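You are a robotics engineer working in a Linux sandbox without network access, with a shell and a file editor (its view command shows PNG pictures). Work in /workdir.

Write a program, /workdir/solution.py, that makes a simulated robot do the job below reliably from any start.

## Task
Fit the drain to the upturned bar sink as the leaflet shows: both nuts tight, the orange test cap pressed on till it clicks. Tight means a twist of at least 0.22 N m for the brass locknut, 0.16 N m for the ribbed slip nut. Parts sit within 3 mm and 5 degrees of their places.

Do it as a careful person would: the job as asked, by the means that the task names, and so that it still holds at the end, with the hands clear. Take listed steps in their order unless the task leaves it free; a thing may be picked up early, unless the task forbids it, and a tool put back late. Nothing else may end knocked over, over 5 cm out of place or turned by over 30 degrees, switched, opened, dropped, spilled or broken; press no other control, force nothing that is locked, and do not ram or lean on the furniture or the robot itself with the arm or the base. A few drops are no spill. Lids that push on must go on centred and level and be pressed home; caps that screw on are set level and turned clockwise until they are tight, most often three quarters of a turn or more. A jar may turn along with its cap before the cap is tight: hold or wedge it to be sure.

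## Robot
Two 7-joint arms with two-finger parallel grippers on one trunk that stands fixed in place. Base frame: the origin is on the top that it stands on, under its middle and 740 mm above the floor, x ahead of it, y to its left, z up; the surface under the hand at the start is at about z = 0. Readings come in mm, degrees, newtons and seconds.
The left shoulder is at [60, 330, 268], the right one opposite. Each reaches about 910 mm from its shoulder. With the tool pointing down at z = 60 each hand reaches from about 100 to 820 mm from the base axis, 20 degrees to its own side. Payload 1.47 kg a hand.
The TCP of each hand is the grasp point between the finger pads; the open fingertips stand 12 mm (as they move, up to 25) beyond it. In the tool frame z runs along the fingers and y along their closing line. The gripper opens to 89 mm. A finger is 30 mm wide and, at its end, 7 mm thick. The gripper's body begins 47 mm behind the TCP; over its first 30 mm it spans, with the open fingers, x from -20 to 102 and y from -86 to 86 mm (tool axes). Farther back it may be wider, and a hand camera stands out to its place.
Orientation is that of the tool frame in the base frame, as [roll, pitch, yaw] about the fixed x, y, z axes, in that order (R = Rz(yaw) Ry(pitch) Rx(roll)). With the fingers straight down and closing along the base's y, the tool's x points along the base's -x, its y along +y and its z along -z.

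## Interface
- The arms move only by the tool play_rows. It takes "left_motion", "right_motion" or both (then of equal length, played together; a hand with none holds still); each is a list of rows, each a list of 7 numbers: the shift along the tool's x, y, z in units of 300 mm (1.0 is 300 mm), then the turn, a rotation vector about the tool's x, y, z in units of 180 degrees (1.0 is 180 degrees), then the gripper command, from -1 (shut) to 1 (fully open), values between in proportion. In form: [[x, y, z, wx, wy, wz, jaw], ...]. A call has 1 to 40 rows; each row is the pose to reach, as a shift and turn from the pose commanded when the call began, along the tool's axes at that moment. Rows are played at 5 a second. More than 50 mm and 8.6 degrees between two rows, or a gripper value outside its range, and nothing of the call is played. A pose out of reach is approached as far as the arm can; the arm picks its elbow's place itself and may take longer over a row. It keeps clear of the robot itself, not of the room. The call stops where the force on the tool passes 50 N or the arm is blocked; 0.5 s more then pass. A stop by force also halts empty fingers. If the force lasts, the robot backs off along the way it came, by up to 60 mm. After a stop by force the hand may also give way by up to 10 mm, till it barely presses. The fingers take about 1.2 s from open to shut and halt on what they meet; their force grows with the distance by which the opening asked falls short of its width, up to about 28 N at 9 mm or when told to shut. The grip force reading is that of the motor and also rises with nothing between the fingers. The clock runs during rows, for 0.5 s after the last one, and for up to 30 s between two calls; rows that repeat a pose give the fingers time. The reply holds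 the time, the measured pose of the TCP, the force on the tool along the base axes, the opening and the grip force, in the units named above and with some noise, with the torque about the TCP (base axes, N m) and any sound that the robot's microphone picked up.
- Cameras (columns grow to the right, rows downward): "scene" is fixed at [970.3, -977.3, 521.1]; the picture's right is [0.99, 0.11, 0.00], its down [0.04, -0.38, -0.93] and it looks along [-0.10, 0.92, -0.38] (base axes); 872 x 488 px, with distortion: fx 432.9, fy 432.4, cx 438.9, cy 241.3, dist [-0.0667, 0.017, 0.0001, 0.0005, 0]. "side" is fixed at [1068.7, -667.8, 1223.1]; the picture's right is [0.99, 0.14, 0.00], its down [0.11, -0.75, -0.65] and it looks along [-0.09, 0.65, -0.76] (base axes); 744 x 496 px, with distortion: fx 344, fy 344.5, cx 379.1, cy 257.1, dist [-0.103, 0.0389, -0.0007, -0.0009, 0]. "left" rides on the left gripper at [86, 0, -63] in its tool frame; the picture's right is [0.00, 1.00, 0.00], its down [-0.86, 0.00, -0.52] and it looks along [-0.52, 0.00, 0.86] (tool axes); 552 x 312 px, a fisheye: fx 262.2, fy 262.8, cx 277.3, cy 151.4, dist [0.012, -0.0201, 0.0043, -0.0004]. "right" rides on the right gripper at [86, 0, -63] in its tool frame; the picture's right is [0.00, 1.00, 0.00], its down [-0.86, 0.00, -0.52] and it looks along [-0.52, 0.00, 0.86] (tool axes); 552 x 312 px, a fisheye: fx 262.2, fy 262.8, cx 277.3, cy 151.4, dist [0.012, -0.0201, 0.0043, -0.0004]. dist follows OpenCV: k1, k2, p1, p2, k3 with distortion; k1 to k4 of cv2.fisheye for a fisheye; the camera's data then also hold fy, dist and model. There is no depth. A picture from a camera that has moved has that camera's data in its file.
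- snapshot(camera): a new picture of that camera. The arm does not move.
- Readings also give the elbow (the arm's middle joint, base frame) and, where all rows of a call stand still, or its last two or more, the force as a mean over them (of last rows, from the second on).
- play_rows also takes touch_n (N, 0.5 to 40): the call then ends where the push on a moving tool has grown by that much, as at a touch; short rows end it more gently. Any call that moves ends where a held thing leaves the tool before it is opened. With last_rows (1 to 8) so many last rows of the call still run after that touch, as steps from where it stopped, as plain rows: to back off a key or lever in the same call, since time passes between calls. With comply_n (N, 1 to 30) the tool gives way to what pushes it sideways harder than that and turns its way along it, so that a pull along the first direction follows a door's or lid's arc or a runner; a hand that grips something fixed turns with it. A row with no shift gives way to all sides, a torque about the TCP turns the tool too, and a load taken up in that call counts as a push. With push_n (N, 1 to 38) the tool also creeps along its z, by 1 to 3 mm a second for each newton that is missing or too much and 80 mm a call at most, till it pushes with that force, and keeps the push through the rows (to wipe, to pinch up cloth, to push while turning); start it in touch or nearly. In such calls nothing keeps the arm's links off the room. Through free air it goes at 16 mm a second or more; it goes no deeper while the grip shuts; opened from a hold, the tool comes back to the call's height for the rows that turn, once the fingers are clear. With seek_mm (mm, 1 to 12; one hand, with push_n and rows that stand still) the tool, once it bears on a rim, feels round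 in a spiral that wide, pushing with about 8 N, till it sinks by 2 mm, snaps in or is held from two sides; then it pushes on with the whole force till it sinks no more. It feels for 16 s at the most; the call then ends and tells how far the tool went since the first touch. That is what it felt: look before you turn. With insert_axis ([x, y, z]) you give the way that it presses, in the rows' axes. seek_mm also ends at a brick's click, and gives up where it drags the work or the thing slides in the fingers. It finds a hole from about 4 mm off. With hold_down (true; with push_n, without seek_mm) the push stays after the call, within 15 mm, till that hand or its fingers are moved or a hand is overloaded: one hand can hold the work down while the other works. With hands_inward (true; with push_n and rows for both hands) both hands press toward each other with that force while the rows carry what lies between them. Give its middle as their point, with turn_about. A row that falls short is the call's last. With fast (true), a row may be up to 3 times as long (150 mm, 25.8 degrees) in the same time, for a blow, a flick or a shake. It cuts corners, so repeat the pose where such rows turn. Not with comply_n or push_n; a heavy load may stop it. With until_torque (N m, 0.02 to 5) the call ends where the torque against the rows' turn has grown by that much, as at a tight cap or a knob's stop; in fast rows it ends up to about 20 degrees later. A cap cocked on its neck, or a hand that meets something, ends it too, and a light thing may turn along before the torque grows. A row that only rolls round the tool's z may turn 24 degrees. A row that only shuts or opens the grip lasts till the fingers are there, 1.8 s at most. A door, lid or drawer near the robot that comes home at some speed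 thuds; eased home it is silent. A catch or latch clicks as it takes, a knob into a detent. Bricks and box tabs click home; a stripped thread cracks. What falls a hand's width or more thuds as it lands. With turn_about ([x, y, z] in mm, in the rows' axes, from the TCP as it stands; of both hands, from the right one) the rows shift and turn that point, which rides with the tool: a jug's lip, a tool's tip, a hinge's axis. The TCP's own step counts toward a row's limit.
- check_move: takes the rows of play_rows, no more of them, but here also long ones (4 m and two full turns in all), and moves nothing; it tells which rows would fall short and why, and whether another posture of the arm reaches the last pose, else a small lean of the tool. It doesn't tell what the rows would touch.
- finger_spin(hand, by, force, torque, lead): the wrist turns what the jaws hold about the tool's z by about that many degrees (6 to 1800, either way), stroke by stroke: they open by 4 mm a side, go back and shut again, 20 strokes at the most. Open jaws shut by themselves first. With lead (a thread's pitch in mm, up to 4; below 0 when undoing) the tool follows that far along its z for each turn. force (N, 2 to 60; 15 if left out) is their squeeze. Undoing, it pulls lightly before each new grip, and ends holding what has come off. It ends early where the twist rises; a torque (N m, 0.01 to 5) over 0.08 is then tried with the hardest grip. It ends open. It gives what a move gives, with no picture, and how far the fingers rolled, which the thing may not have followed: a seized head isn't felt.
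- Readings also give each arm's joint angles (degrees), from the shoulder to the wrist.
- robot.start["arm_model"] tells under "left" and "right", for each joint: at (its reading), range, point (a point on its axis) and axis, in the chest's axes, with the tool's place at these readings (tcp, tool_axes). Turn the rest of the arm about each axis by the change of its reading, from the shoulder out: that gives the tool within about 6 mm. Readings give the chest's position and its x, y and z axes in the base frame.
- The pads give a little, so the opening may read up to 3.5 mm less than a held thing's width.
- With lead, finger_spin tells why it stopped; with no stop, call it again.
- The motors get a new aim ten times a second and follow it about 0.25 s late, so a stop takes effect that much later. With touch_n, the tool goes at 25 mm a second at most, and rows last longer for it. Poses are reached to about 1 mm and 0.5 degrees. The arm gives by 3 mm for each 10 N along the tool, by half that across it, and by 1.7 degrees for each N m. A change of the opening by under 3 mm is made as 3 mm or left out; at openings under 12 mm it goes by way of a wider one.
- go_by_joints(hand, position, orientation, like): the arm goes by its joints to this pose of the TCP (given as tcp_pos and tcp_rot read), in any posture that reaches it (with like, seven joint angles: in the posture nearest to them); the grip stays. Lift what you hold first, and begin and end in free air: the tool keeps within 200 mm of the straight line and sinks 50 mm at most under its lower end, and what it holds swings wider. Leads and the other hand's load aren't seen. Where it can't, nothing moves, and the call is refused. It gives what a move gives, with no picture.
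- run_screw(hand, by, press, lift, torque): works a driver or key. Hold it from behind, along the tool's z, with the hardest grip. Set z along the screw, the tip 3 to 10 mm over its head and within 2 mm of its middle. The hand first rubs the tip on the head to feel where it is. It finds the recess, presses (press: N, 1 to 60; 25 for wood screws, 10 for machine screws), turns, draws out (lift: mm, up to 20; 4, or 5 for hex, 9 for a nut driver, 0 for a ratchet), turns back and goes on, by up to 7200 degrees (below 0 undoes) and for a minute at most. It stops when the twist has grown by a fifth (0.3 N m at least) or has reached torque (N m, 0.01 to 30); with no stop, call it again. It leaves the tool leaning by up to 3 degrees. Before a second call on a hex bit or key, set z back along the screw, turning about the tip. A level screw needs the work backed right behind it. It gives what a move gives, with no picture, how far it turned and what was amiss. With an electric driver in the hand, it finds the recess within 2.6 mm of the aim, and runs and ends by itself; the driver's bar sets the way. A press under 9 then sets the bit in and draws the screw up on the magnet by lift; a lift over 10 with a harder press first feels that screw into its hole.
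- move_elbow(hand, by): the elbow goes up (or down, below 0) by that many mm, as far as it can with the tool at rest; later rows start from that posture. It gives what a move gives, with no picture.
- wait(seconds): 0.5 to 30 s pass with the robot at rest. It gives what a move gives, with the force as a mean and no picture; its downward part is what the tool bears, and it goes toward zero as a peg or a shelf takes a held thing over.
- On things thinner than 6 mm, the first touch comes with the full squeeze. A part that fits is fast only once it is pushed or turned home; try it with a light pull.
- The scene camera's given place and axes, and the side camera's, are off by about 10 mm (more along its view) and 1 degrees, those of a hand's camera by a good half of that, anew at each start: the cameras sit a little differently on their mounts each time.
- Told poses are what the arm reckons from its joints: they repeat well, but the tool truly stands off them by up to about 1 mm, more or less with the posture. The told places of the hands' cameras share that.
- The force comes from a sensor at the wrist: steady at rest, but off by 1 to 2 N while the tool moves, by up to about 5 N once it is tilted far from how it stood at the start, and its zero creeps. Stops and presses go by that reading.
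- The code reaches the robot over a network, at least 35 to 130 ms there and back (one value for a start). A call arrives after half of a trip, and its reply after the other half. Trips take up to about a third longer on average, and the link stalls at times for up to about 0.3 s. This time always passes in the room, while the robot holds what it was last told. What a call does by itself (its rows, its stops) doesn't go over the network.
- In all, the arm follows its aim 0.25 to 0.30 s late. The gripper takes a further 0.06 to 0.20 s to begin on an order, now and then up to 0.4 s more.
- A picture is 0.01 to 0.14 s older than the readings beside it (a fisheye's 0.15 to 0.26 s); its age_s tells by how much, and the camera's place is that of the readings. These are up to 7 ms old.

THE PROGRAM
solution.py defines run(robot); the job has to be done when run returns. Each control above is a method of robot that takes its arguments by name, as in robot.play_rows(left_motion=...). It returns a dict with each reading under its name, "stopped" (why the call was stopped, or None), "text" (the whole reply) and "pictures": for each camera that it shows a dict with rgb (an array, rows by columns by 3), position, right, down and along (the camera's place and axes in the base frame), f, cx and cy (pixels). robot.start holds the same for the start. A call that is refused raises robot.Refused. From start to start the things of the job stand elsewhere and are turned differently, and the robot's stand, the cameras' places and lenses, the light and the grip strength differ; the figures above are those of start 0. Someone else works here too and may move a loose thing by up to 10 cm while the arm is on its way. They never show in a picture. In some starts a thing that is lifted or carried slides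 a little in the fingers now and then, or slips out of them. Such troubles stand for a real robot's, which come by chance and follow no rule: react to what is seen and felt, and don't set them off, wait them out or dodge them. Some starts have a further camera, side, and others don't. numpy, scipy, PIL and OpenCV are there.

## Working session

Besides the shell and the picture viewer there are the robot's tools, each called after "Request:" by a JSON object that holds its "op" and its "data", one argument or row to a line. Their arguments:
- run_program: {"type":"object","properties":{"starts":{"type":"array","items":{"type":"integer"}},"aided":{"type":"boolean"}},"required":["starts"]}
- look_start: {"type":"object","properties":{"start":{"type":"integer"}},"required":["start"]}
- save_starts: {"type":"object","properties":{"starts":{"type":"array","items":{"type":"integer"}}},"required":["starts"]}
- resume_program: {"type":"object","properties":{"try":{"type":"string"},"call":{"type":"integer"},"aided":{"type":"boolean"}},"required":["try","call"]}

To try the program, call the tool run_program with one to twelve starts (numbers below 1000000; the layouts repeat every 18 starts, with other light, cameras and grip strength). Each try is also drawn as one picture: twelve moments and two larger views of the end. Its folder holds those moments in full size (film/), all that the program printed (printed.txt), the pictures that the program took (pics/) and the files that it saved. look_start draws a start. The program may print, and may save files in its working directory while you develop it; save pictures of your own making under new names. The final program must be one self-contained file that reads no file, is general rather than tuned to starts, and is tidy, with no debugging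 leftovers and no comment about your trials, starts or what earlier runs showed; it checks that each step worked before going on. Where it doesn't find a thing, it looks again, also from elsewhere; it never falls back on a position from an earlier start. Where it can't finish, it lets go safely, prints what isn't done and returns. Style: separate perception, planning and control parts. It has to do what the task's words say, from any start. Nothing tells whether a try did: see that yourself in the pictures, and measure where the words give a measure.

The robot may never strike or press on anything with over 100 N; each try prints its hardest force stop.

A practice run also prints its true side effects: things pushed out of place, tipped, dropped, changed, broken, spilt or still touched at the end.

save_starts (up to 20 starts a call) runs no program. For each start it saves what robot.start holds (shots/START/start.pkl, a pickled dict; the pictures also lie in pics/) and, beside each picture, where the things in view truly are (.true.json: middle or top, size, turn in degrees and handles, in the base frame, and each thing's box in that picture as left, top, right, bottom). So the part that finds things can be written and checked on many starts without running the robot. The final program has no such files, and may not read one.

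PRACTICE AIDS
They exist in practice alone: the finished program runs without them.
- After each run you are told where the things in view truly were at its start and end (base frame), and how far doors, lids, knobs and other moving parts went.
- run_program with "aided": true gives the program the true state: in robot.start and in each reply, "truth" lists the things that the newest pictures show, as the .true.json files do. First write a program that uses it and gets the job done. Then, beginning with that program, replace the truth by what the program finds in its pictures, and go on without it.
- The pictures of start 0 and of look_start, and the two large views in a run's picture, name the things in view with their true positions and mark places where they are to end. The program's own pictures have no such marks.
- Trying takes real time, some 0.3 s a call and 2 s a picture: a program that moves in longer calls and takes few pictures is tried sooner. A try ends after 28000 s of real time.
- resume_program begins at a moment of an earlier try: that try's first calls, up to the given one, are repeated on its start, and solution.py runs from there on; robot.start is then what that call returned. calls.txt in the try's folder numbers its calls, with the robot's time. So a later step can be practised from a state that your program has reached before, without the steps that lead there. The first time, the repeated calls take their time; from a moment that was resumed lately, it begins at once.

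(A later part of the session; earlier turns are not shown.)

```bash
cd /workdir; cat src/a_geom.py src/b_parts.py
```

```text
import itertools
from contextlib import suppress
from dataclasses import dataclass, field, replace
from functools import cached_property

import cv2
import numpy as np
from scipy import ndimage
from scipy.optimize import least_squares
from scipy.spatial.transform import Rotation

UP = np.array([0.0, 0.0, 1.0])


def vec(*values):
    return np.array(values, float)


def unit(v):
    return v / np.maximum(np.linalg.norm(v, axis=-1, keepdims=True), 1e-12)


def turn(axis, degrees=1.0):
    """Rotation about `axis` by its length times `degrees`."""
    return Rotation.from_rotvec(np.asarray(axis, float) * degrees, degrees=True).as_matrix()


def turn_between(start, end):
    """Rotation vector in degrees, in the base frame, from one orientation to another."""
    return Rotation.from_matrix(end @ np.swapaxes(start, -1, -2)).as_rotvec(degrees=True)


def heading(degrees):
    return vec(np.cos(np.radians(degrees)), np.sin(np.radians(degrees)), 0.0)


def bearing(v):
    return float(np.degrees(np.arctan2(v[1], v[0])))


def wrap(degrees, period=360.0):
    return (degrees + period / 2) % period - period / 2


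def pointing_down(yaw):
    """Tool orientation with the fingers straight down and the camera on the side `yaw`."""
    return np.column_stack([heading(yaw), heading(yaw - 90.0), -UP])


def at_height(point, z):
    return vec(point[0], point[1], z)


def gap_xy(a, b):
    return float(np.hypot(a[0] - b[0], a[1] - b[1]))


def frame_on(axis):
    """Orthonormal frame whose third column is `axis`."""
    side = unit(np.cross(vec(0, 1, 0) if abs(axis[1]) < 0.9 else vec(1, 0, 0), axis))
    return np.column_stack([side, np.cross(axis, side), axis])


class Shape:
    """A solid of revolution. The profile (radius, height) runs anticlockwise; `flats` makes the outside a polygon."""
    CELL = 0.2

    def __init__(self, profile, flats=0):
        self.profile, self.flats = np.array(profile, float), flats
        self.radius = self.profile[:, 0].max()
        self.low, self.high = self.profile[:, 1].min(), self.profile[:, 1].max()
        along = unit(np.roll(self.profile, -1, axis=0) - self.profile)
        self.normals = np.column_stack([along[:, 1], -along[:, 0]])
        self.section = np.zeros((int((self.high - self.low) / self.CELL) + 3, int(self.radius / self.CELL) + 3), np.uint8)
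        cv2.fillPoly(self.section, [np.round((self.profile - (0, self.low)) / self.CELL + (0, 1)).astype(np.int32)], 1)
        self.section = ndimage.binary_erosion(self.section)

    def contains(self, points):
        column = np.hypot(points[..., 0], points[..., 1]) / self.CELL + 0.5
        row = (points[..., 2] - self.low) / self.CELL + 1.5
        rows, columns = self.section.shape
        return self.section[np.clip(row, 0, rows - 1).astype(int), np.minimum(column, columns - 1).astype(int)]

    def hides(self, points, eye):
        """Whether the solid stands between each point and the eye, all in its own frame."""
        ray = unit(eye - points)
        middle = vec(0, 0, (self.low + self.high) / 2)
        reach = np.hypot(self.radius, (self.high - self.low) / 2)
        depths = np.sum((middle - points) * ray, axis=1)[:, None] + np.arange(-reach, reach, 0.9)
        return np.any(self.contains(points[:, None] + ray[:, None] * depths[..., None]) & (depths > 0.6), axis=1)

    def lowest(self, pose):
        return pose.centre[2] + np.min(self.profile[:, 1] * pose.axis[2] - self.profile[:, 0] * np.hypot(*pose.axis[:2]))

    def bounds(self, pose):
        half = vec(self.radius, self.radius, (self.high - self.low) / 2)
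        return Block(pose.place(vec(0, 0, (self.high + self.low) / 2)), half, pose.axes, cylinder=True)

    def ring(self, radius, height, angles):
        """Points round the axis and the level directions that the surface faces there."""
        facing = angles
        if self.flats and radius == self.radius:
            pitch = 2 * np.pi / self.flats
            facing = (np.floor(angles / pitch) + 0.5) * pitch
            radius = radius / np.cos(angles - facing)
        points = np.column_stack([radius * np.cos(angles), radius * np.sin(angles), np.full(len(angles), height)])
        return points, np.column_stack([np.cos(facing), np.sin(facing), np.zeros(len(angles))])

    def edges(self, eye):
        """Edges seen from the eye: points, tangents, and the outward direction where they end the silhouette."""
        found = []
        angles = np.radians(np.arange(3.75, 360, 7.5))
        for i, (radius, height) in enumerate(self.profile):
            if radius > 0:
                points, out = self.ring(radius, height, angles)
                before, after = (out * n[0] + UP * n[1] for n in self.normals[[i - 1, i]])
                seen = [np.sum((eye - points) * n, axis=1) > 0 for n in (before, after)]
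                outward = (before + after) * (seen[0] != seen[1])[:, None]
                found.append([a[seen[0] | seen[1]] for a in (points, np.cross(UP, out), outward)])
            next_radius, next_height = self.profile[(i + 1) % len(self.profile)]
            distance = np.hypot(eye[0], eye[1])
            if not self.flats and radius == next_radius and next_height - height > 4 and distance > 1.2 * radius:
                grazing = np.arctan2(eye[1], eye[0]) + np.arccos(radius / distance) * vec(-1, 1)
                for level in np.arange(height + 1.5, next_height - 1, 2.0):
                    points, out = self.ring(radius, level, grazing)
                    found.append([points, np.tile(UP, (2, 1)), out])
        points, tangents, outward = (np.vstack(column) for column in zip(*found))
        seen = ~self.hides(points, eye)
        return points[seen], tangents[seen], outward[seen]

    def surface(self, eye):
        """Points spread over the outer faces that the eye sees."""
        found = []
        angles = np.radians(np.arange(7.5, 360, 15))
        for a, b, normal in zip(self.profile, np.roll(self.profile, -1, axis=0), self.normals):
            count = int(np.linalg.norm(b - a) / 8) + 1
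            if normal[0] > -0.5 and np.linalg.norm(b - a) > 1.9:
                for t in (np.arange(count) + 0.5) / count:
                    points, out = self.ring(*(a + (b - a) * t), angles)
                    found.append(points[np.sum(unit(eye - points) * (out * normal[0] + UP * normal[1]), axis=1) > 0.3])
        points = np.vstack(found)
        return points[~self.hides(points, eye)]


@dataclass
class Pose:
    """Where a part is: its middle, and its axes as columns (the third points up once it is fitted)."""
    centre: np.ndarray
    axes: np.ndarray = field(default_factory=lambda: np.eye(3))

    @property
    def axis(self):
        return self.axes[:, 2]

    @property
    def tilt(self):
        return float(np.degrees(np.arccos(np.clip(self.axis[2], -1, 1))))

    def place(self, points):
        return points @ self.axes.T + self.centre

    def local(self, points):
        return (points - self.centre) @ self.axes

    def nudged(self, change, axes=np.eye(3)):
        """Shifted by the first three numbers and turned by the last three (degrees), both along the given axes."""
        return Pose(self.centre + axes @ change[:3], turn(axes @ change[3:6]) @ self.axes)

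    def raised(self, height):
        return Pose(self.centre + height * UP, self.axes)

    def drawn_back(self, distance):
        return Pose(self.centre - distance * self.axis, self.axes)

    def reversed(self):
        """Turned end for end about the upright."""
        return Pose(self.centre, turn(UP, 180) @ self.axes)

    def tilted_to(self, tilt):
        return Pose(self.centre, turn(heading(bearing(self.axis) + 90), tilt - self.tilt) @ self.axes)

    def within(self, frame):
        return Pose(frame.local(self.centre), frame.axes.T @ self.axes)

    def carried_by(self, frame):
        return Pose(frame.place(self.centre), frame.axes @ self.axes)


class Assembly:
    """Shapes that move as one, each with its pose in the assembly's frame."""

    def __init__(self, members):
        self.members = members

    def edges(self, eye):
        found = []
        for shape, pose in self.members:
            points, tangents, outward = shape.edges(pose.local(eye))
            points = pose.place(points)
            hidden = [other.hides(at.local(points), at.local(eye)) for other, at in self.members if other is not shape]
            seen = ~np.any([np.zeros(len(points)), *hidden], axis=0)
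            found.append((points[seen], tangents[seen] @ pose.axes.T, outward[seen] @ pose.axes.T))
        return tuple(np.vstack(column) for column in zip(*found))


@dataclass
class Block:
    """An obstacle: a box, or an upright cylinder in that box, whose faces are pushed out by `radius`."""
    centre: np.ndarray
    half: np.ndarray
    axes: np.ndarray = field(default_factory=lambda: np.eye(3))
    radius: float = 0.0
    cylinder: bool = False

    @staticmethod
    def capsule(a, b, radius):
        a, b = np.asarray(a, float), np.asarray(b, float)
        return Block((a + b) / 2, vec(0, 0, np.linalg.norm(b - a) / 2), frame_on(unit(b - a)), radius)

    def distance(self, points):
        local = np.abs((points - self.centre) @ self.axes)
        if self.cylinder:
            local[..., :2] = np.linalg.norm(local[..., :2], axis=-1, keepdims=True) * vec(1, 0)
        d = local - self.half
        return np.linalg.norm(np.maximum(d, 0.0), axis=-1) + np.minimum(d.max(axis=-1), 0.0) - self.radius

    def hides(self, points, eye):
        """Whether the line from the eye to each point passes through the block's bounding box."""
        start, rays, half = (eye - self.centre) @ self.axes, (points - eye) @ self.axes + 1e-9, self.half + self.radius
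        near, far = (-np.sign(rays) * half - start) / rays, (np.sign(rays) * half - start) / rays
        return np.maximum(near.max(axis=-1), 0.0) < np.minimum(far.min(axis=-1), 1.0)


class Sheet:
    """A flat convex polygon, its corners anticlockwise from above, with points spread along its border."""

    def __init__(self, corners, spacing):
        corners = np.array(corners, float)
        sides = list(zip(corners, np.roll(corners, -1, axis=0)))
        shares = [(np.arange(n) + 0.5) / n for n in (int(np.linalg.norm(b - a) / spacing) + 1 for a, b in sides)]
        self.points = np.vstack([a + (b - a) * t[:, None] for (a, b), t in zip(sides, shares)])
        self.tangents = np.vstack([np.tile(unit(b - a), (len(t), 1)) for (a, b), t in zip(sides, shares)])
        self.outward = np.cross(self.tangents, unit(np.cross(corners[1] - corners[0], corners[2] - corners[1])))

    def edges(self, eye):
        return self.points, self.tangents, self.outward


def fingertip(opening):
    """How far the fingertips stand beyond the TCP: they swing on 55 mm links."""
    return np.sqrt(55.0 ** 2 - (opening / 2 - 9.0) ** 2) - 30.0


def finger_balls(opening):
    """Centres (tool frame) and radii of spheres that fill the fingers and their links."""
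    tip, balls = fingertip(opening), []
    for side, x in itertools.product((-1, 1), (-11, -4, 4, 11)):
        balls += [(x, side * (opening / 2 + r), tip - back, r) for back, r in ((3.5, 3.5), (9, 4), (15, 4.5), (22, 5), (30, 6), (40, 7))]
        balls += [(x / 2, side * (opening / 2 + out), tip - back, 12) for out, back in ((14, 50), (20, 64))]
    balls = np.array(balls)
    return balls[:, :3], balls[:, 3]


def ring_shape(inner, outer, height, flats=0):
    return Shape([(inner, -height / 2), (outer, -height / 2), (outer, height / 2), (inner, height / 2)], flats)


@dataclass(eq=False)
class Part:
    name: str
    shape: Shape
    colour: str
    width: float          # across the fingers
    overlap: tuple        # how far the fingertips reach past the band: wanted, and at least
    release: tuple        # heights of its middle between which it may be let go on the spigot
    rest: float           # height of its middle once it has been let go there
    seat: float           # height of its middle once it is fitted
    band: float = 0.0     # where the pads hold it, above its middle
    offset: float = 0.0   # of the fingers from its axis, where it is taken by its wall
    flat: tuple = (0, 180)  # tilts at which it lies on a flat top
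    play: float = 0.75    # how far off the middle it still goes on

    def flattened(self, pose):
        """The nearest pose in which it can lie on a flat top."""
        return pose.tilted_to(min(self.flat, key=lambda tilt: abs(tilt - pose.tilt)))


@dataclass
class Thread:
    """How a nut is screwed down."""
    twist: float    # N m that it is tightened to; well over what the job asks, since the reading is noisy
    enough: float   # N m that will do where the fingers slip or the sink turns along before that
    lean: float     # of the tool, to keep the palm off what stands above the nut
    overlap: float  # how far the fingertips reach past the nut's middle
    strokes: tuple  # degrees that one stroke may turn, the best first
    pace: float     # degrees a row
    pitch: float = 2.15


LEAFLET_HALF, LEAFLET_HEIGHT, LEAFLET_BACK, LEAFLET_FRONT = 210.0, 265.0, -53.0, 96.0
LEAFLET = Sheet([(LEAFLET_FRONT, -LEAFLET_HALF, 0), (LEAFLET_FRONT, LEAFLET_HALF, 0),
                 (LEAFLET_BACK, LEAFLET_HALF, LEAFLET_HEIGHT), (LEAFLET_BACK, -LEAFLET_HALF, LEAFLET_HEIGHT)], 14)
BENCH_DEPTH, BENCH_WIDTH = 795.0, 1215.0
BENCH = Sheet([(0, 0, 0), (-BENCH_DEPTH, 0, 0), (-BENCH_DEPTH, -BENCH_WIDTH, 0), (0, -BENCH_WIDTH, 0)], 30)
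SINK_RIM = Sheet([(135, -120, 2), (135, 120, 2), (120, 135, 2), (-120, 135, 2), (-135, 120, 2), (-135, -120, 2),
                  (-120, -135, 2), (120, -135, 2)], 22)
SPIGOT = Shape([(15.15, -43.7), (22.9, -40), (22.9, -24.3), (19.2, -20.3), (19.2, -11.9), (19.65, -11.9), (19.65, 0), (15.15, 0)])
SPIGOT_TOP, BOWL_TOP, BOWL_HALF, RIM_HALF = 140.0, 100.0, 115.0, 135.0
GASKET = Part("rubber gasket", ring_shape(23.6, 29.8, 4), "black", 11, (1.4, -1.0), (139, 152), 102, 102, offset=24.2, play=1.4)
FRICTION_RING = Part("friction ring", ring_shape(23.5, 29.8, 2), "red", 60, (7.0, -1.0), (111, 124), 105, 105)
LOCKNUT = Part("locknut", ring_shape(23.05, 28.5, 10.8, flats=8), "brass", 57, (6.5, 0.0), (117, 124), 120.5, 111.5)
WASHER = Part("tailpiece washer", Shape([
    (10.8, -6.25), (13.7, -6.25), (13.7, -1.2), (19, -1.2), (19, 1.2), (13.7, 1.2), (13.7, 4.6), (12.3, 6.25), (10.8, 6.25)]),
    "white", 38, (3.5, 0.5), (139, 144), 141.25, 141.25, play=1.2)
TAILPIECE = Part("tailpiece", Shape([(14.5, -37.5), (18.9, -37.5), (18.9, -36.5), (15.75, -36.5), (15.75, 37.5), (14.5, 37.5)]),
                 "brass", 32, (14.0, -2.0), (177.5, 182.5), 180, 180, band=20, flat=(0, 92.4, 180), play=1.4)
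SLIP_NUT = Part("slip nut", Shape([(22.2, -9.1), (23.7, -9.1), (23.7, 8.5), (16.45, 8.5), (16.45, 5.6), (22.2, 5.6)]),
                "white", 50, (5.5, -1.0), (150, 200), 149, 140)
CAP = Part("test cap", Shape([(16.5, -9.7), (19.75, -9.7), (19.75, 8.3), (18, 10.3), (0, 10.3), (0, 7.5), (16.5, 7.5)]),
           "orange", 39, (6.0, -2.0), (210, 217), 213, 212)
PARTS = [GASKET, FRICTION_RING, LOCKNUT, WASHER, TAILPIECE, SLIP_NUT, CAP]
THREADS = {LOCKNUT: Thread(0.42, 0.3, 0, 3.0, (270, 180, 90), 18), SLIP_NUT: Thread(0.34, 0.25, -38, 8.0, (120, 90, 60), 6)}
RINGS, RAIL_TOP, BOARD_TOP = PARTS[:3], 21.0, 9.0
LEVELS = (0.0, BOARD_TOP, RAIL_TOP, BOWL_TOP)
BOARD_HALF, PEGS, PEG_HALF = vec(85, 95, BOARD_TOP), (vec(-40, -48, 0), vec(40, 48, 0)), vec(15, 15, 29)
BOARD = Sheet([BOARD_HALF * (x, y, 1) for x, y in ((1, -1), (1, 1), (-1, 1), (-1, -1))], 10)
```

```bash
cd /workdir; cat src/c_view.py src/c_workplace.py
```

```text
class View:
    """A picture from a hand: its fisheye lens, the camera's place, and the fingers and arms that hide things in it."""

    def __init__(self, picture, tool, opening, screens=(), wood=None):
        self.image = picture["rgb"].astype(np.float32)
        self.focal = vec(picture["f"], picture.get("fy", picture["f"]))
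        self.middle = vec(picture["cx"], picture["cy"])
        self.dist = [*picture["dist"][::-1], 1.0]
        axes = np.column_stack([picture["right"], picture["down"], picture["along"]])
        self.told = self.frame = Pose(np.array(picture["position"], float), Rotation.from_matrix(axes).as_matrix())
        self.tool, self.opening, self.screens = tool, opening, list(screens)
        smooth = cv2.GaussianBlur(self.image, (0, 0), 0.6)
        self.slope = [cv2.Scharr(smooth, cv2.CV_32F, *order, scale=1 / 32) for order in ((1, 0), (0, 1))]
        self.light = cv2.GaussianBlur(self.image.mean(axis=2), (0, 0), 3)
        self.wood = self.wood_tone() if wood is None else wood

    def remount(self, mount):
        """Correct the told place of the camera by a shift and a turn in its own axes."""
        self.frame = Pose(np.zeros(3)).nudged(mount).carried_by(self.told)
        return self

    def project(self, points):
        local = self.frame.local(points)
        off = np.hypot(local[..., 0], local[..., 1]) + 1e-9
        angle = np.minimum(np.arctan2(off, local[..., 2]), 1.5)
        return local[..., :2] * (angle * np.polyval(self.dist, angle ** 2) / off)[..., None] * self.focal + self.middle

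    def ground(self, pixels, height):
        """Where the rays through the pixels meet a level plane; far away for rays that do not."""
        flat = (pixels - self.middle) / self.focal
        angles = np.linspace(0, 1.4, 100)
        angle = np.interp(np.linalg.norm(flat, axis=-1, keepdims=True), angles * np.polyval(self.dist, angles ** 2), angles)
        rays = np.concatenate([unit(flat) * np.sin(angle), np.cos(angle)], axis=-1) @ self.frame.axes.T
        return self.frame.centre + rays * (self.frame.centre[2] - height) / np.maximum(-rays[..., 2:], 0.02)

    def shows(self, points):
        """Whether each point lies in the picture and is not behind a finger or a screen."""
        pixels = self.project(points)
        inside = np.all((pixels > 2) & (pixels < vec(*self.image.shape[1::-1]) - 3), axis=-1)
        inside &= np.linalg.norm(pixels - self.middle, axis=-1) < self.image.shape[1] * 0.5 - 6
        centres, radii = finger_balls(self.opening)
        centres, rays = self.tool.place(centres) - self.frame.centre, points - self.frame.centre
        lengths = np.linalg.norm(rays, axis=-1, keepdims=True)
        ahead = rays / lengths @ centres.T
        along = np.minimum(ahead, lengths)
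        inside &= np.all(np.sum(centres ** 2, axis=1) + along * (along - 2 * ahead) > (radii + 1.0) ** 2, axis=-1)
        for screen in self.screens:
            inside &= ~screen.hides(points, self.frame.centre)
        return inside

    def coarse_pixels(self):
        rows, columns = self.image.shape[:2]
        return np.stack(np.meshgrid(np.arange(1.5, columns, 4), np.arange(1.5, rows, 4)), axis=-1)

    def full_size(self, mask):
        return cv2.resize(mask.astype(np.uint8), self.image.shape[1::-1], interpolation=cv2.INTER_NEAREST) > 0

    @cached_property
    def open_pixels(self):
        """Mask of the pixels that show the room rather than the robot."""
        return self.full_size(ndimage.binary_erosion(self.shows(self.ground(self.coarse_pixels(), 0.0))))

    @cached_property
    def tones(self):
        """For each pixel, in logarithms: redness, yellowness and brightness."""
        red, green, blue = np.moveaxis(np.log(cv2.GaussianBlur(self.image, (0, 0), 0.5) + 8.0), 2, 0)
        return np.dstack([red - green, green - blue, green])

    def wood_tone(self):
        """The tones of the bench top: the commonest among the yellower pixels before the robot."""
        pixels = self.coarse_pixels()
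        ground = self.ground(pixels, 0.0)
        near = (np.linalg.norm(ground - vec(420, 0, 0), axis=-1) < 600) & self.shows(ground)
        tones = sample(self.tones, pixels)[near]
        tone = np.median(tones[tones[:, 1] > np.percentile(tones[:, 1], 65)], axis=0)
        for _ in range(4):
            tone = np.median(tones[np.linalg.norm((tones - tone)[:, :2], axis=1) < 0.1], axis=0)
        return tone

    def edge_strength(self, pixels, normals):
        """Contrast across the given directions; `pixels` has a row of samples for each direction."""
        across = sum(sample(s, pixels) * normals[:, None, i, None] for i, s in enumerate(self.slope))
        return np.linalg.norm(across, axis=-1)


def sample(image, pixels):
    pixels = np.atleast_2d(pixels).astype(np.float32)
    values = cv2.remap(image, pixels.reshape(len(pixels), -1, 2), None, cv2.INTER_LINEAR, borderMode=cv2.BORDER_REPLICATE)
    return values.reshape(pixels.shape[:-1] + image.shape[2:])


class Outline:
    """The edges of a shape as they should appear in a view."""

    def __init__(self, shape, pose, view, others=()):
        points, tangents, outward = shape.edges(pose.local(view.frame.centre))
        seen = unobstructed(pose.place(points), view, others)
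        self.view, self.points = view, points[seen]
        self.pixels = view.project(pose.place(self.points))
        along = unit(view.project(pose.place(self.points + 0.1 * tangents[seen])) - self.pixels)
        self.normals = np.column_stack([along[:, 1], -along[:, 0]])
        self.outer = np.linalg.norm(outward[seen], axis=1) > 0
        out = view.project(pose.place(self.points + 0.1 * outward[seen])) - self.pixels
        self.normals[np.sum(out * self.normals, axis=1) < 0] *= -1

    def nearest_edges(self, reach):
        """Offset (pixels) along each normal to the best edge within reach, and a weight for it."""
        steps = np.arange(-reach - 0.5, reach + 0.6, 0.5)
        strength = self.view.edge_strength(self.pixels[:, None] + self.normals[:, None] * steps[:, None], self.normals)
        left, middle, right = strength[:, :-2], strength[:, 1:-1], strength[:, 2:]
        peaks = middle * (middle >= left) * (middle > right)
        best = np.argmax(np.sqrt(peaks) * np.exp(-(steps[1:-1] / reach) ** 2), axis=1)
        a, b, c, height = (v[np.arange(len(best)), best] for v in (left, middle, right, peaks))
        offsets = steps[1:-1][best] + 0.25 * np.clip((c - a) / np.maximum(2 * b - a - c, 1e-3), -1, 1)
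        return offsets, self.saturate(height[:, None], self.pixels[:, None])[:, 0]

    def saturate(self, strength, pixels):
        contrast = (strength / (sample(self.view.light, pixels) + 25.0)) ** 2
        return contrast / (contrast + 0.05 ** 2)

    def support(self, shifts):
        """Mean edge evidence (0 to 1) for the outline moved by each shift in the picture."""
        pixels = self.pixels[:, None] + shifts
        return self.saturate(self.view.edge_strength(pixels, self.normals), pixels).mean(axis=0)

    def agreement(self):
        """Share of the outline that lies on edges of the picture."""
        offsets, weights = self.nearest_edges(2.0)
        return float(np.mean(weights * np.exp(-(offsets / 0.9) ** 2)))


def unobstructed(points, view, others):
    seen = view.shows(points)
    for shape, pose in others:
        seen &= ~shape.hides(pose.local(points), pose.local(view.frame.centre))
    return seen


MOUNT_SLACK = vec(5, 5, 5, 0.5, 0.5, 0.5)


def fit(shape, pose, views, slack, others=(), axes=np.eye(3), mount=None, reaches=(4, 3, 2, 1.5, 1.5)):
    """The pose that lays the shape's edges on those of the views.

    `slack` is how far each of the six coordinates may stray (mm, degrees, along `axes`). With `mount`,
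    the camera's mount is fitted too, and corrected in place.
    """
    slack = np.array([*slack, *(() if mount is None else MOUNT_SLACK)], float)
    state = np.array([*np.zeros(6), *(() if mount is None else mount)])

    def misses(values):
        moved = pose.nudged(values, axes)
        for view in views if mount is not None else ():
            view.remount(values[6:])
        return np.concatenate([np.sum((o.view.project(moved.place(o.points)) - o.pixels) * o.normals, axis=1) for o in outlines])

    for reach in reaches:
        outlines = [o for o in (Outline(shape, pose.nudged(state, axes), view, others) for view in views) if len(o.points) > 8]
        if not outlines:
            break
        offsets, weights = (np.concatenate(column) for column in zip(*(o.nearest_edges(reach) for o in outlines)))
        jacobian = np.column_stack([misses(state + 0.05 * step) / 0.05 for step in np.eye(len(state))])
        change = np.zeros(len(state))
        for scale in (reach, reach / 2, reach / 3, reach / 4):
            trust = weights / (1 + ((jacobian @ change - offsets) / scale) ** 2) ** 2
            normal = jacobian.T * trust @ jacobian + np.diag(slack ** -2)
            change = np.linalg.solve(normal, jacobian.T @ (trust * offsets) - state / slack ** 2)
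        state = state + change
        misses(state)
    if mount is not None:
        mount[:] = state[6:]
    return pose.nudged(state, axes)


def slide_onto(shape, pose, view, reach, others=()):
    """The pose, moved level by up to `reach` mm, at which the outline finds most edges."""
    outline = Outline(shape, pose, view, others)
    if len(outline.points) < 12:
        return pose
    step = np.linalg.norm(pose.centre - view.frame.centre) / view.focal[0]
    grid = np.arange(-reach, reach + step, step)
    moves = np.array([(x, y, 0) for x in grid for y in grid if np.hypot(x, y) <= reach])
    support = outline.support(view.project(pose.centre + moves) - view.project(pose.centre))
    return Pose(pose.centre + moves[np.argmax(support)], pose.axes)


def ramp(values, zero, one):
    return np.clip((values - zero) / (one - zero), 0.0, 1.0)


def wood_map(view):
    """For each pixel: how much it looks like the bench top (0 to 1), and whether it counts at all."""
    return np.dstack([ramp(view.tones[..., 1] - view.wood[1], -0.11, 0.0), view.open_pixels]).astype(np.float32)


def search_border(sheet, views, middle, spread, yaws, wooden):
    """The level pose at which the sheet's border parts wood from other things best, and how well (0 to 1)."""
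    maps, best = [wood_map(view) for view in views], (-np.inf, middle, 0.0)
    for step, stride in ((20.0, 3), (5.0, 1)):
        grid = best[1] + np.array([(x, y, 0) for x in np.arange(-spread, spread + 1, step) for y in np.arange(-spread, spread + 1, step)])
        pairs = sheet.points[::stride] + vec(-1, 1)[:, None, None] * (0.7 * step + 4) * sheet.outward[::stride]
        best = (-np.inf,)
        for yaw in yaws:
            contrast, count = np.zeros(len(grid)), np.full(len(grid), 0.4 * pairs.shape[1])
            for view, likeness in zip(views, maps):
                values = sample(likeness, view.project(grid[:, None, None] + pairs @ turn(UP, yaw).T))
                counts = values[..., 1].min(axis=1)
                contrast += np.sum((values[:, 0, :, 0] - values[:, 1, :, 0]) * counts, axis=1)
                count += counts.sum(axis=1)
            scores = (1 if wooden else -1) * contrast / count
            best = max(best, (scores.max(), grid[np.argmax(scores)], yaw), key=lambda found: found[0])
        spread, yaws = 30.0, best[2] + (yaws[1] - yaws[0]) * np.arange(-1, 1.1, 0.25)
    return Pose(best[1], turn(UP, best[2])), best[0]


LEVEL_SLACK = (10, 10, 0.01, 0.01, 0.01, 2)


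def find_leaflet(views):
    pose, score = search_border(LEAFLET, views, vec(280, 100, 0), 320, np.arange(-70, 71, 6.0), wooden=False)
    return fit(LEAFLET, pose, views, LEVEL_SLACK), score


def find_bench(views, leaflet):
    """The bench's front left corner; the leaflet stands on it and faces about the same way."""
    middle, yaw = leaflet.place(vec(520, 620, 0)), bearing(leaflet.axes[:, 0])
    pose, score = search_border(BENCH, views, middle, 260, yaw + np.arange(-16, 17, 2.0), wooden=True)
    return fit(BENCH, pose, views, LEVEL_SLACK), score


def find_sink(views, middle):
    pose, score = search_border(SINK_RIM, views, at_height(middle, 0), 260, np.arange(0, 90, 7.5), wooden=False)
    return fit(SINK_RIM, pose, views, LEVEL_SLACK).raised(SPIGOT_TOP), score


def find_board(views, middle, cell_size=2.5, reach=330):
    """The board with the two pegs, by the faint lines that its four sides draw on the wood; and how well (0 to 1)."""
    steps = np.arange(-reach, reach, cell_size)
    grid = np.dstack([*np.meshgrid(middle[0] + steps, middle[1] + steps), np.full((len(steps),) * 2, BOARD_TOP)])
    slopes, seen = [], []
    for view in views:
        light = cv2.GaussianBlur(sample(view.tones, view.project(grid))[..., 2], (0, 0), 0.8)
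        slopes.append(np.dstack(np.gradient(light)[::-1]))
        seen.append(sample(view.open_pixels.astype(np.float32), view.project(grid)) > 0.5)
    best = (-1.0,)
    for yaw in range(0, 180, 3):
        axes, score = turn(UP, yaw), 1.0
        for across in (0, 1):
            contrast = np.square(np.array(slopes) @ axes[:2, across])
            lines = np.sum(seen * contrast / (contrast + 0.02 ** 2), axis=0) / np.maximum(np.sum(seen, axis=0), 1)
            for side in (-1, 1):
                kernel = np.zeros((111, 111), np.float32)
                points = BOARD.points[BOARD.outward[:, across] * side > 0.5] @ axes.T / cell_size + 55.5
                kernel[points[:, 1].astype(int), points[:, 0].astype(int)] = 1 / len(points)
                score = score * np.maximum(cv2.filter2D(lines, -1, kernel, borderType=cv2.BORDER_CONSTANT), 0.0) ** 0.25
        where = np.unravel_index(np.argmax(score), score.shape)
        best = max(best, (score[where], Pose(at_height(grid[where], 0), axes)), key=lambda found: found[0])
    return fit(BOARD, best[1], views, LEVEL_SLACK, reaches=(2, 1.5)), best[0]


def calibrate(views, sink):
    """The correction of a hand camera's mount, and the sink's place, from views of the bare spigot."""
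    alone = [fit(SPIGOT, slide_onto(SPIGOT, sink, view, 22), [view], (5, 5, 3, 0.01, 0.01, 0.01)) for view in views]
    pixels = [view.project(pose.centre) for view, pose in zip(views, alone)]

    def misses(values):
        centre = at_height(values[6:], SPIGOT_TOP)
        seen = [view.remount(values[:6]).project(centre) - pixel for view, pixel in zip(views, pixels)]
        return np.concatenate([*seen, 0.3 * values[:6] / MOUNT_SLACK])

    values = least_squares(misses, np.concatenate([np.zeros(6), sink.centre[:2]]), loss="soft_l1").x
    misses(values)
    mount, sink = values[:6], Pose(at_height(values[6:], SPIGOT_TOP), sink.axes)
    return mount, fit(SPIGOT, sink, views, (5, 5, 0.01, 0.01, 0.01, 0.01), mount=mount)
```

```bash
cd /workdir; cat src/c_x_find.py src/c_y_close.py
```

```text
COLOURS = {
    "black": lambda red, yellow, light: ramp(light, -0.35, -0.75) * ramp(np.maximum(red, yellow), 0.18, 0.06),
    "red": lambda red, yellow, light: ramp(red - yellow, 0.08, 0.22) * ramp(yellow, 0.22, 0.08) * ramp(red, 0.05, 0.15),
    "orange": lambda red, yellow, light: ramp(red, 0.15, 0.28) * ramp(yellow, -0.06, 0.06) * ramp(red - 0.6 * yellow, -0.02, 0.08),
    "brass": lambda red, yellow, light: ramp(yellow - red, 0.08, 0.2) * ramp(yellow, 0.02, 0.1),
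    "white": lambda red, yellow, light: ramp(red + yellow, -0.07, -0.18) * ramp(light, -1.1, -0.6)}


@dataclass
class Sighting:
    pose: Pose
    score: float  # colour contrast plus agreement of the edges, each 0 to 1


def colour_map(view, colour, wood):
    return COLOURS[colour](*np.moveaxis(view.tones - wood, 2, 0)).astype(np.float32)


def steel_map(view, part):
    """For each pixel: how much it has the part's colour and stands out from the smooth steel round it."""
    size = part.shape.radius * view.focal[0] / max(view.frame.centre[2] - BOWL_TOP, 90)
    steel = cv2.medianBlur(view.image.astype(np.uint8), 2 * int(1.8 * size) + 1)
    change = np.abs(np.log((cv2.GaussianBlur(view.image, (0, 0), 0.6) + 8) / (steel + 8.0))).max(axis=2)
    return colour_map(view, part.colour, view.wood) * ramp(change, 0.04, 0.12).astype(np.float32)


def local_wood(view, bench_mask):
    """For each pixel, the tones of the bare wood around it."""
    change = view.tones - view.wood
    weight = bench_mask * np.exp(-np.sum((change / vec(0.12, 0.1, 0.6)) ** 2, axis=2, dtype=np.float32))
    total = cv2.blur(np.dstack([change * weight[..., None], weight]).astype(np.float32), (71, 71))
    return view.wood + total[..., :3] / (total[..., 3:] + 0.03)


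def evidence(shape, pose, view, colours, shifts, others=()):
    """For each shift in the picture: the colour contrast of the shape with its surroundings, and its outline."""
    outline = Outline(shape, pose, view, others)
    surface = pose.place(shape.surface(pose.local(view.frame.centre)))
    seen = unobstructed(surface, view, others)
    if np.sum(seen) < max(6, 0.3 * len(seen)) or np.sum(outline.outer) < 10:
        return np.zeros(len(shifts)), None
    margin = 1.5 + 1.5 * view.focal[0] / np.linalg.norm(pose.centre - view.frame.centre)
    beyond = (outline.pixels + margin * outline.normals)[outline.outer]
    inside, outside = (sample(colours, pixels[:, None] + shifts).mean(axis=0) for pixels in (view.project(surface[seen]), beyond))
    return inside - outside, outline


def judge(shape, pose, view, colours, others=()):
    contrast, outline = evidence(shape, pose, view, colours, np.zeros((1, 2)), others)
    return Sighting(pose, contrast[0] + outline.agreement() if outline else 0.0)


def best_move(shape, pose, view, colours, moves, others=()):
    """The best of the poses that the moves lead to."""
    shifts = view.project(pose.centre + moves) - view.project(pose.centre)
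    contrast, outline = evidence(shape, pose, view, colours, shifts, others)
    scores = contrast + outline.support(shifts) if outline else contrast
    return Sighting(Pose(pose.centre + moves[np.argmax(scores)], pose.axes), scores.max())


def disc(radius, step):
    grid = step * np.arange(-int(radius / step), int(radius / step) + 1)
    return np.array([(x, y, 0) for x in grid for y in grid if np.hypot(x, y) <= radius])


def resting_axes(part, any_way):
    """Ways in which a part may lie; with `any_way`, also those that only a fall would leave it in."""
    tilts = [(0, 1)] + ([(92, 24)] if part is TAILPIECE else [] if part in RINGS else [(20, 6)])
    if any_way and part is not TAILPIECE:
        tilts += [(20, 6), (45, 10)] if part in RINGS else [(45, 10)] if part is WASHER else [(180, 1), (90, 12)]
    spins = (0, 15, 30) if part.shape.flats else (0,)
    return [turn(heading(360 * i / count), tilt) @ turn(UP, spin) for tilt, count in tilts for i in range(count) for spin in spins]


def colour_spots(part, view, colours, level, count=4):
    """Pixels at the middles of the patches that have the part's colour and about its size."""
    size = part.shape.radius * view.focal[0] / (view.frame.centre[2] - level)
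    blurred = cv2.GaussianBlur(colours, (0, 0), 0.7 * size)
    rows, columns = np.nonzero((blurred == ndimage.maximum_filter(blurred, int(2 * size) + 1)) & (blurred > 0.04))
    return np.column_stack([columns, rows])[np.argsort(-blurred[rows, columns])[:count]].astype(float)


def sight_at(part, view, colours, pixel, levels, any_way=False):
    """The part's likeliest pose near a pixel, resting on one of the levels."""
    shape, found = part.shape, []
    for level, axes in itertools.product(levels, resting_axes(part, any_way)):
        centre = view.ground(pixel, level - shape.lowest(Pose(np.zeros(3), axes)))
        step = max(np.linalg.norm(centre - view.frame.centre) / view.focal[0], 1.5)
        edge_on = abs(unit(centre - view.frame.centre) @ axes[:, 2]) < 0.4  # it would then match any straight line
        if not edge_on or axes[2, 2] > 0.99 or part is TAILPIECE:
            found.append(best_move(shape, Pose(centre, axes), view, colours, disc(shape.radius + 4, step)))
    found = sorted(found, key=lambda sighting: -sighting.score)[:4]
    tilt = 2 if part in RINGS and not any_way else 8
    poses = [sighting.pose for sighting in found] + ([found[0].pose.reversed()] if 60 < found[0].pose.tilt < 120 else [])
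    fitted = [fit(shape, pose, [view], (6, 6, 3, tilt, tilt, 10), reaches=(3, 2, 2, 1.5)) for pose in poses]
    return max((judge(shape, pose, view, colours) for pose in fitted), key=lambda sighting: sighting.score)


def sight_loose(part, view, cell, any_way=False):
    """Sightings of a part that lies on the bench."""
    ground = view.ground(view.coarse_pixels(), 10.0)
    local = cell.bench.local(ground)
    bare = np.all((local[..., :2] < 0) & (local[..., :2] > -vec(BENCH_DEPTH, BENCH_WIDTH)), axis=-1)
    for block in cell.screens():
        bare &= ~block.hides(ground, view.frame.centre)
    bare = view.full_size(bare) & view.open_pixels
    colours = colour_map(view, part.colour, local_wood(view, bare)) * bare
    levels = ((RAIL_TOP, 4.0) if any_way else (RAIL_TOP,)) if part in RINGS else (4.0,)
    return [sight_at(part, view, colours, pixel, levels, any_way) for pixel in colour_spots(part, view, colours, 0.0)]


def sight_on_sink(part, view, cell):
    """Sightings of a part that has fallen on the top of the bowl or on the rim round it."""
    colours, found = steel_map(view, part) * view.open_pixels, []
    for level, half in ((BOWL_TOP, BOWL_HALF), (2.0, RIM_HALF + 10)):
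        ground = view.ground(view.coarse_pixels(), level + 5)
        inside = np.all(np.abs(cell.sink.local(ground)[..., :2]) < half, axis=-1)
        inside &= ~(SPIGOT.bounds(cell.sink) if level == BOWL_TOP else cell.bowl(-8)).hides(ground, view.frame.centre)
        spots = colour_spots(part, view, colours * view.full_size(inside), level)
        found += [sight_at(part, view, colours, pixel, (level,), any_way=True) for pixel in spots]
    return [sighting for sighting in found if gap_xy(sighting.pose.centre, cell.sink.centre) > 12]


def rail_bearing(view, ring):
    """The way the rails run under a ring: that of the stripes seen through its hole."""
    points = ring.centre + disc(19.0, 0.7)
    points = points[view.shows(points)]
    light = sample(view.tones, view.project(points))[:, 2]

    def striping(angle):
        bins = np.round((points - ring.centre) @ heading(angle + 90) + 20).astype(int)
        return np.sum(np.bincount(bins, light - light.mean()) ** 2 / np.maximum(np.bincount(bins), 1))

    return max(range(180), key=striping)


def likeness(shape, pose, view, colours, others=()):
    """A sighting scored by how much of the shape shows its colour, plus the agreement of its edges."""
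    surface = pose.place(shape.surface(pose.local(view.frame.centre)))
    surface = surface[unobstructed(surface, view, others)]
    outline = Outline(shape, pose, view, others)
    if len(surface) < 3 or len(outline.points) < 9:
        return Sighting(pose, 0.0)
    return Sighting(pose, float(sample(colours, view.project(surface)).mean()) + outline.agreement())


def best_fit(part, view, starts, slack, axes=np.eye(3), others=()):
    """The best fit from several starts, each a pose and a handicap for how unlikely it is."""
    colours = colour_map(view, part.colour, view.wood)

    def fitted(start, reaches):
        pose = fit(part.shape, start[0], [view], slack, others, axes, reaches=reaches)
        sighting = likeness(part.shape, pose, view, colours, others)
        return sighting.score - start[1], sighting, start

    rough = sorted((fitted(start, (4, 2.5)) for start in starts[1:]), key=lambda found: -found[0])
    starts = starts[:1] + [start for _, _, start in rough[:4]]
    return max((fitted(start, (4, 3, 2, 1.5, 1.5)) for start in starts), key=lambda found: found[0])[1]


def sight_held(part, view, held):
    """The part between the fingers, in the tool frame. It may have slid along the pads, mostly downward, or swung."""
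    pose, closing = held.carried_by(view.tool), view.tool.axes[:, 1]
    sideways = unit(np.cross(UP, closing))
    axes = np.column_stack([sideways, closing, np.cross(sideways, closing)])
    slides = [(x, z, 0) for x in (0, -2, 2, -4, 4, -7, 7) for z in (0, -3, 3, 6, 10)]
    slides += [(0, z, angle) for z in (0, 5) for angle in (-20, -10, 10, 20)]
    starts = [(pose.nudged(vec(x, 0, z, 0, angle, 0), axes), 0.04 * abs(x) + 0.008 * abs(z) + 0.005 * abs(angle)) for x, z, angle in slides]
    found = best_fit(part, view, starts, (1.5 if part is TAILPIECE else 0.3, 0.7, 1.5, 0.3, 3, 0.3), axes)
    return Sighting(found.pose.within(view.tool), found.score)


def sight_stack(view, cell, others=()):
    """The sink's place from the spigot and all that is on it, and how well the picture bears it out."""
    stack = Assembly([(shape, pose.within(cell.sink)) for shape, pose in cell.stack()])
    starts = [cell.sink, slide_onto(stack, cell.sink, view, 12, others)]
    poses = [fit(stack, pose, [view], (3, 3, 0.01, 0.01, 0.01, 0.01), others, reaches=(3, 2, 1.5)) for pose in starts]
    outlines = [Outline(stack, pose, view, others) for pose in poses]
    found = [Sighting(pose, outline.agreement() if len(outline.points) > 30 else 0.0) for pose, outline in zip(poses, outlines)]
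    return found[0] if found[0].score > found[1].score - 0.03 else found[1]


def sight_on_stack(part, view, cell, expected):
    """The part on the spigot: where it is expected, or hung up higher, level or aslant."""
    others = [(shape, pose) for shape, pose in cell.stack() if shape is not part.shape]
    play, handicap = (0.2, 0.2) if part is SLIP_NUT else (0.6, 0.08)
    rise, tilt = (9.5, 18) if part in RINGS else (4, 13)
    hung = [expected.raised(height) for height in (4, 8, 14, -5, -9)]
    hung += [expected.nudged(vec(0, 0, rise, *(tilt * heading(angle)))) for angle in range(0, 360, 30)]
    starts = [(expected, 0.0)] + [(pose, handicap) for pose in hung]
    return best_fit(part, view, starts, (play, play, 1.5, 1.5, 1.5, 5), others=others)


def agreement(shape, pose, views):
    return np.mean([outline.agreement() if len(outline.points) > 8 else 0.0 for outline in (Outline(shape, pose, view) for view in views)])


def rest_on(shape, pose, level, views, tilt_slack):
    """The best fit among the poses that rest on a level."""
    for reaches in ((3, 2), (2, 1.5)):
        ray = pose.centre - views[-1].frame.centre
        pose = Pose(pose.centre - (shape.lowest(pose) - level) * ray / ray[2], pose.axes)
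        pose = fit(shape, pose, views, (3, 3, 0.1, tilt_slack, tilt_slack, 5), reaches=reaches)
    return pose


def refine(part, pose, views):
    """The pose of a loose part from close views. It most likely lies flat on one of the levels, or else leans on one."""
    shape = part.shape
    free = fit(shape, pose, views, (5, 5, 3, 5, 5, 10))
    found = [(free, 0.1)]
    for start, tilt_slack, handicap in ((part.flattened(free), 0.05, 0.0), (free, 2.0, 0.05)):
        levels = [level for level in LEVELS if abs(level - shape.lowest(start)) < 10]
        found += [(rest_on(shape, start, level, views, tilt_slack), handicap) for level in levels]
    return max(found, key=lambda pair: agreement(shape, pair[0], views) - pair[1])[0]


def sight_again(part, view, expected, on_steel):
    """A loose part in a close view, looked for near where it is expected."""
    colours = steel_map(view, part) if on_steel else colour_map(view, part.colour, view.wood)
    step = np.linalg.norm(expected.centre - view.frame.centre) / view.focal[0] * 1.5
    guesses = [expected, expected.reversed()] if 60 < expected.tilt < 120 else [expected]
    guesses += [best_move(part.shape, pose, view, colours, disc(24, step)).pose for pose in guesses]
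    levels = [level for level in LEVELS if abs(level - part.shape.lowest(expected)) < 14]
    if levels:
        any_way = expected.tilt > 40 and part is not TAILPIECE
        guesses.append(sight_at(part, view, colours, view.project(guesses[-1].centre), levels, any_way).pose)
    found = [judge(part.shape, refine(part, pose, [view]), view, colours) for pose in guesses]
    return max(found, key=lambda sighting: sighting.score)
```

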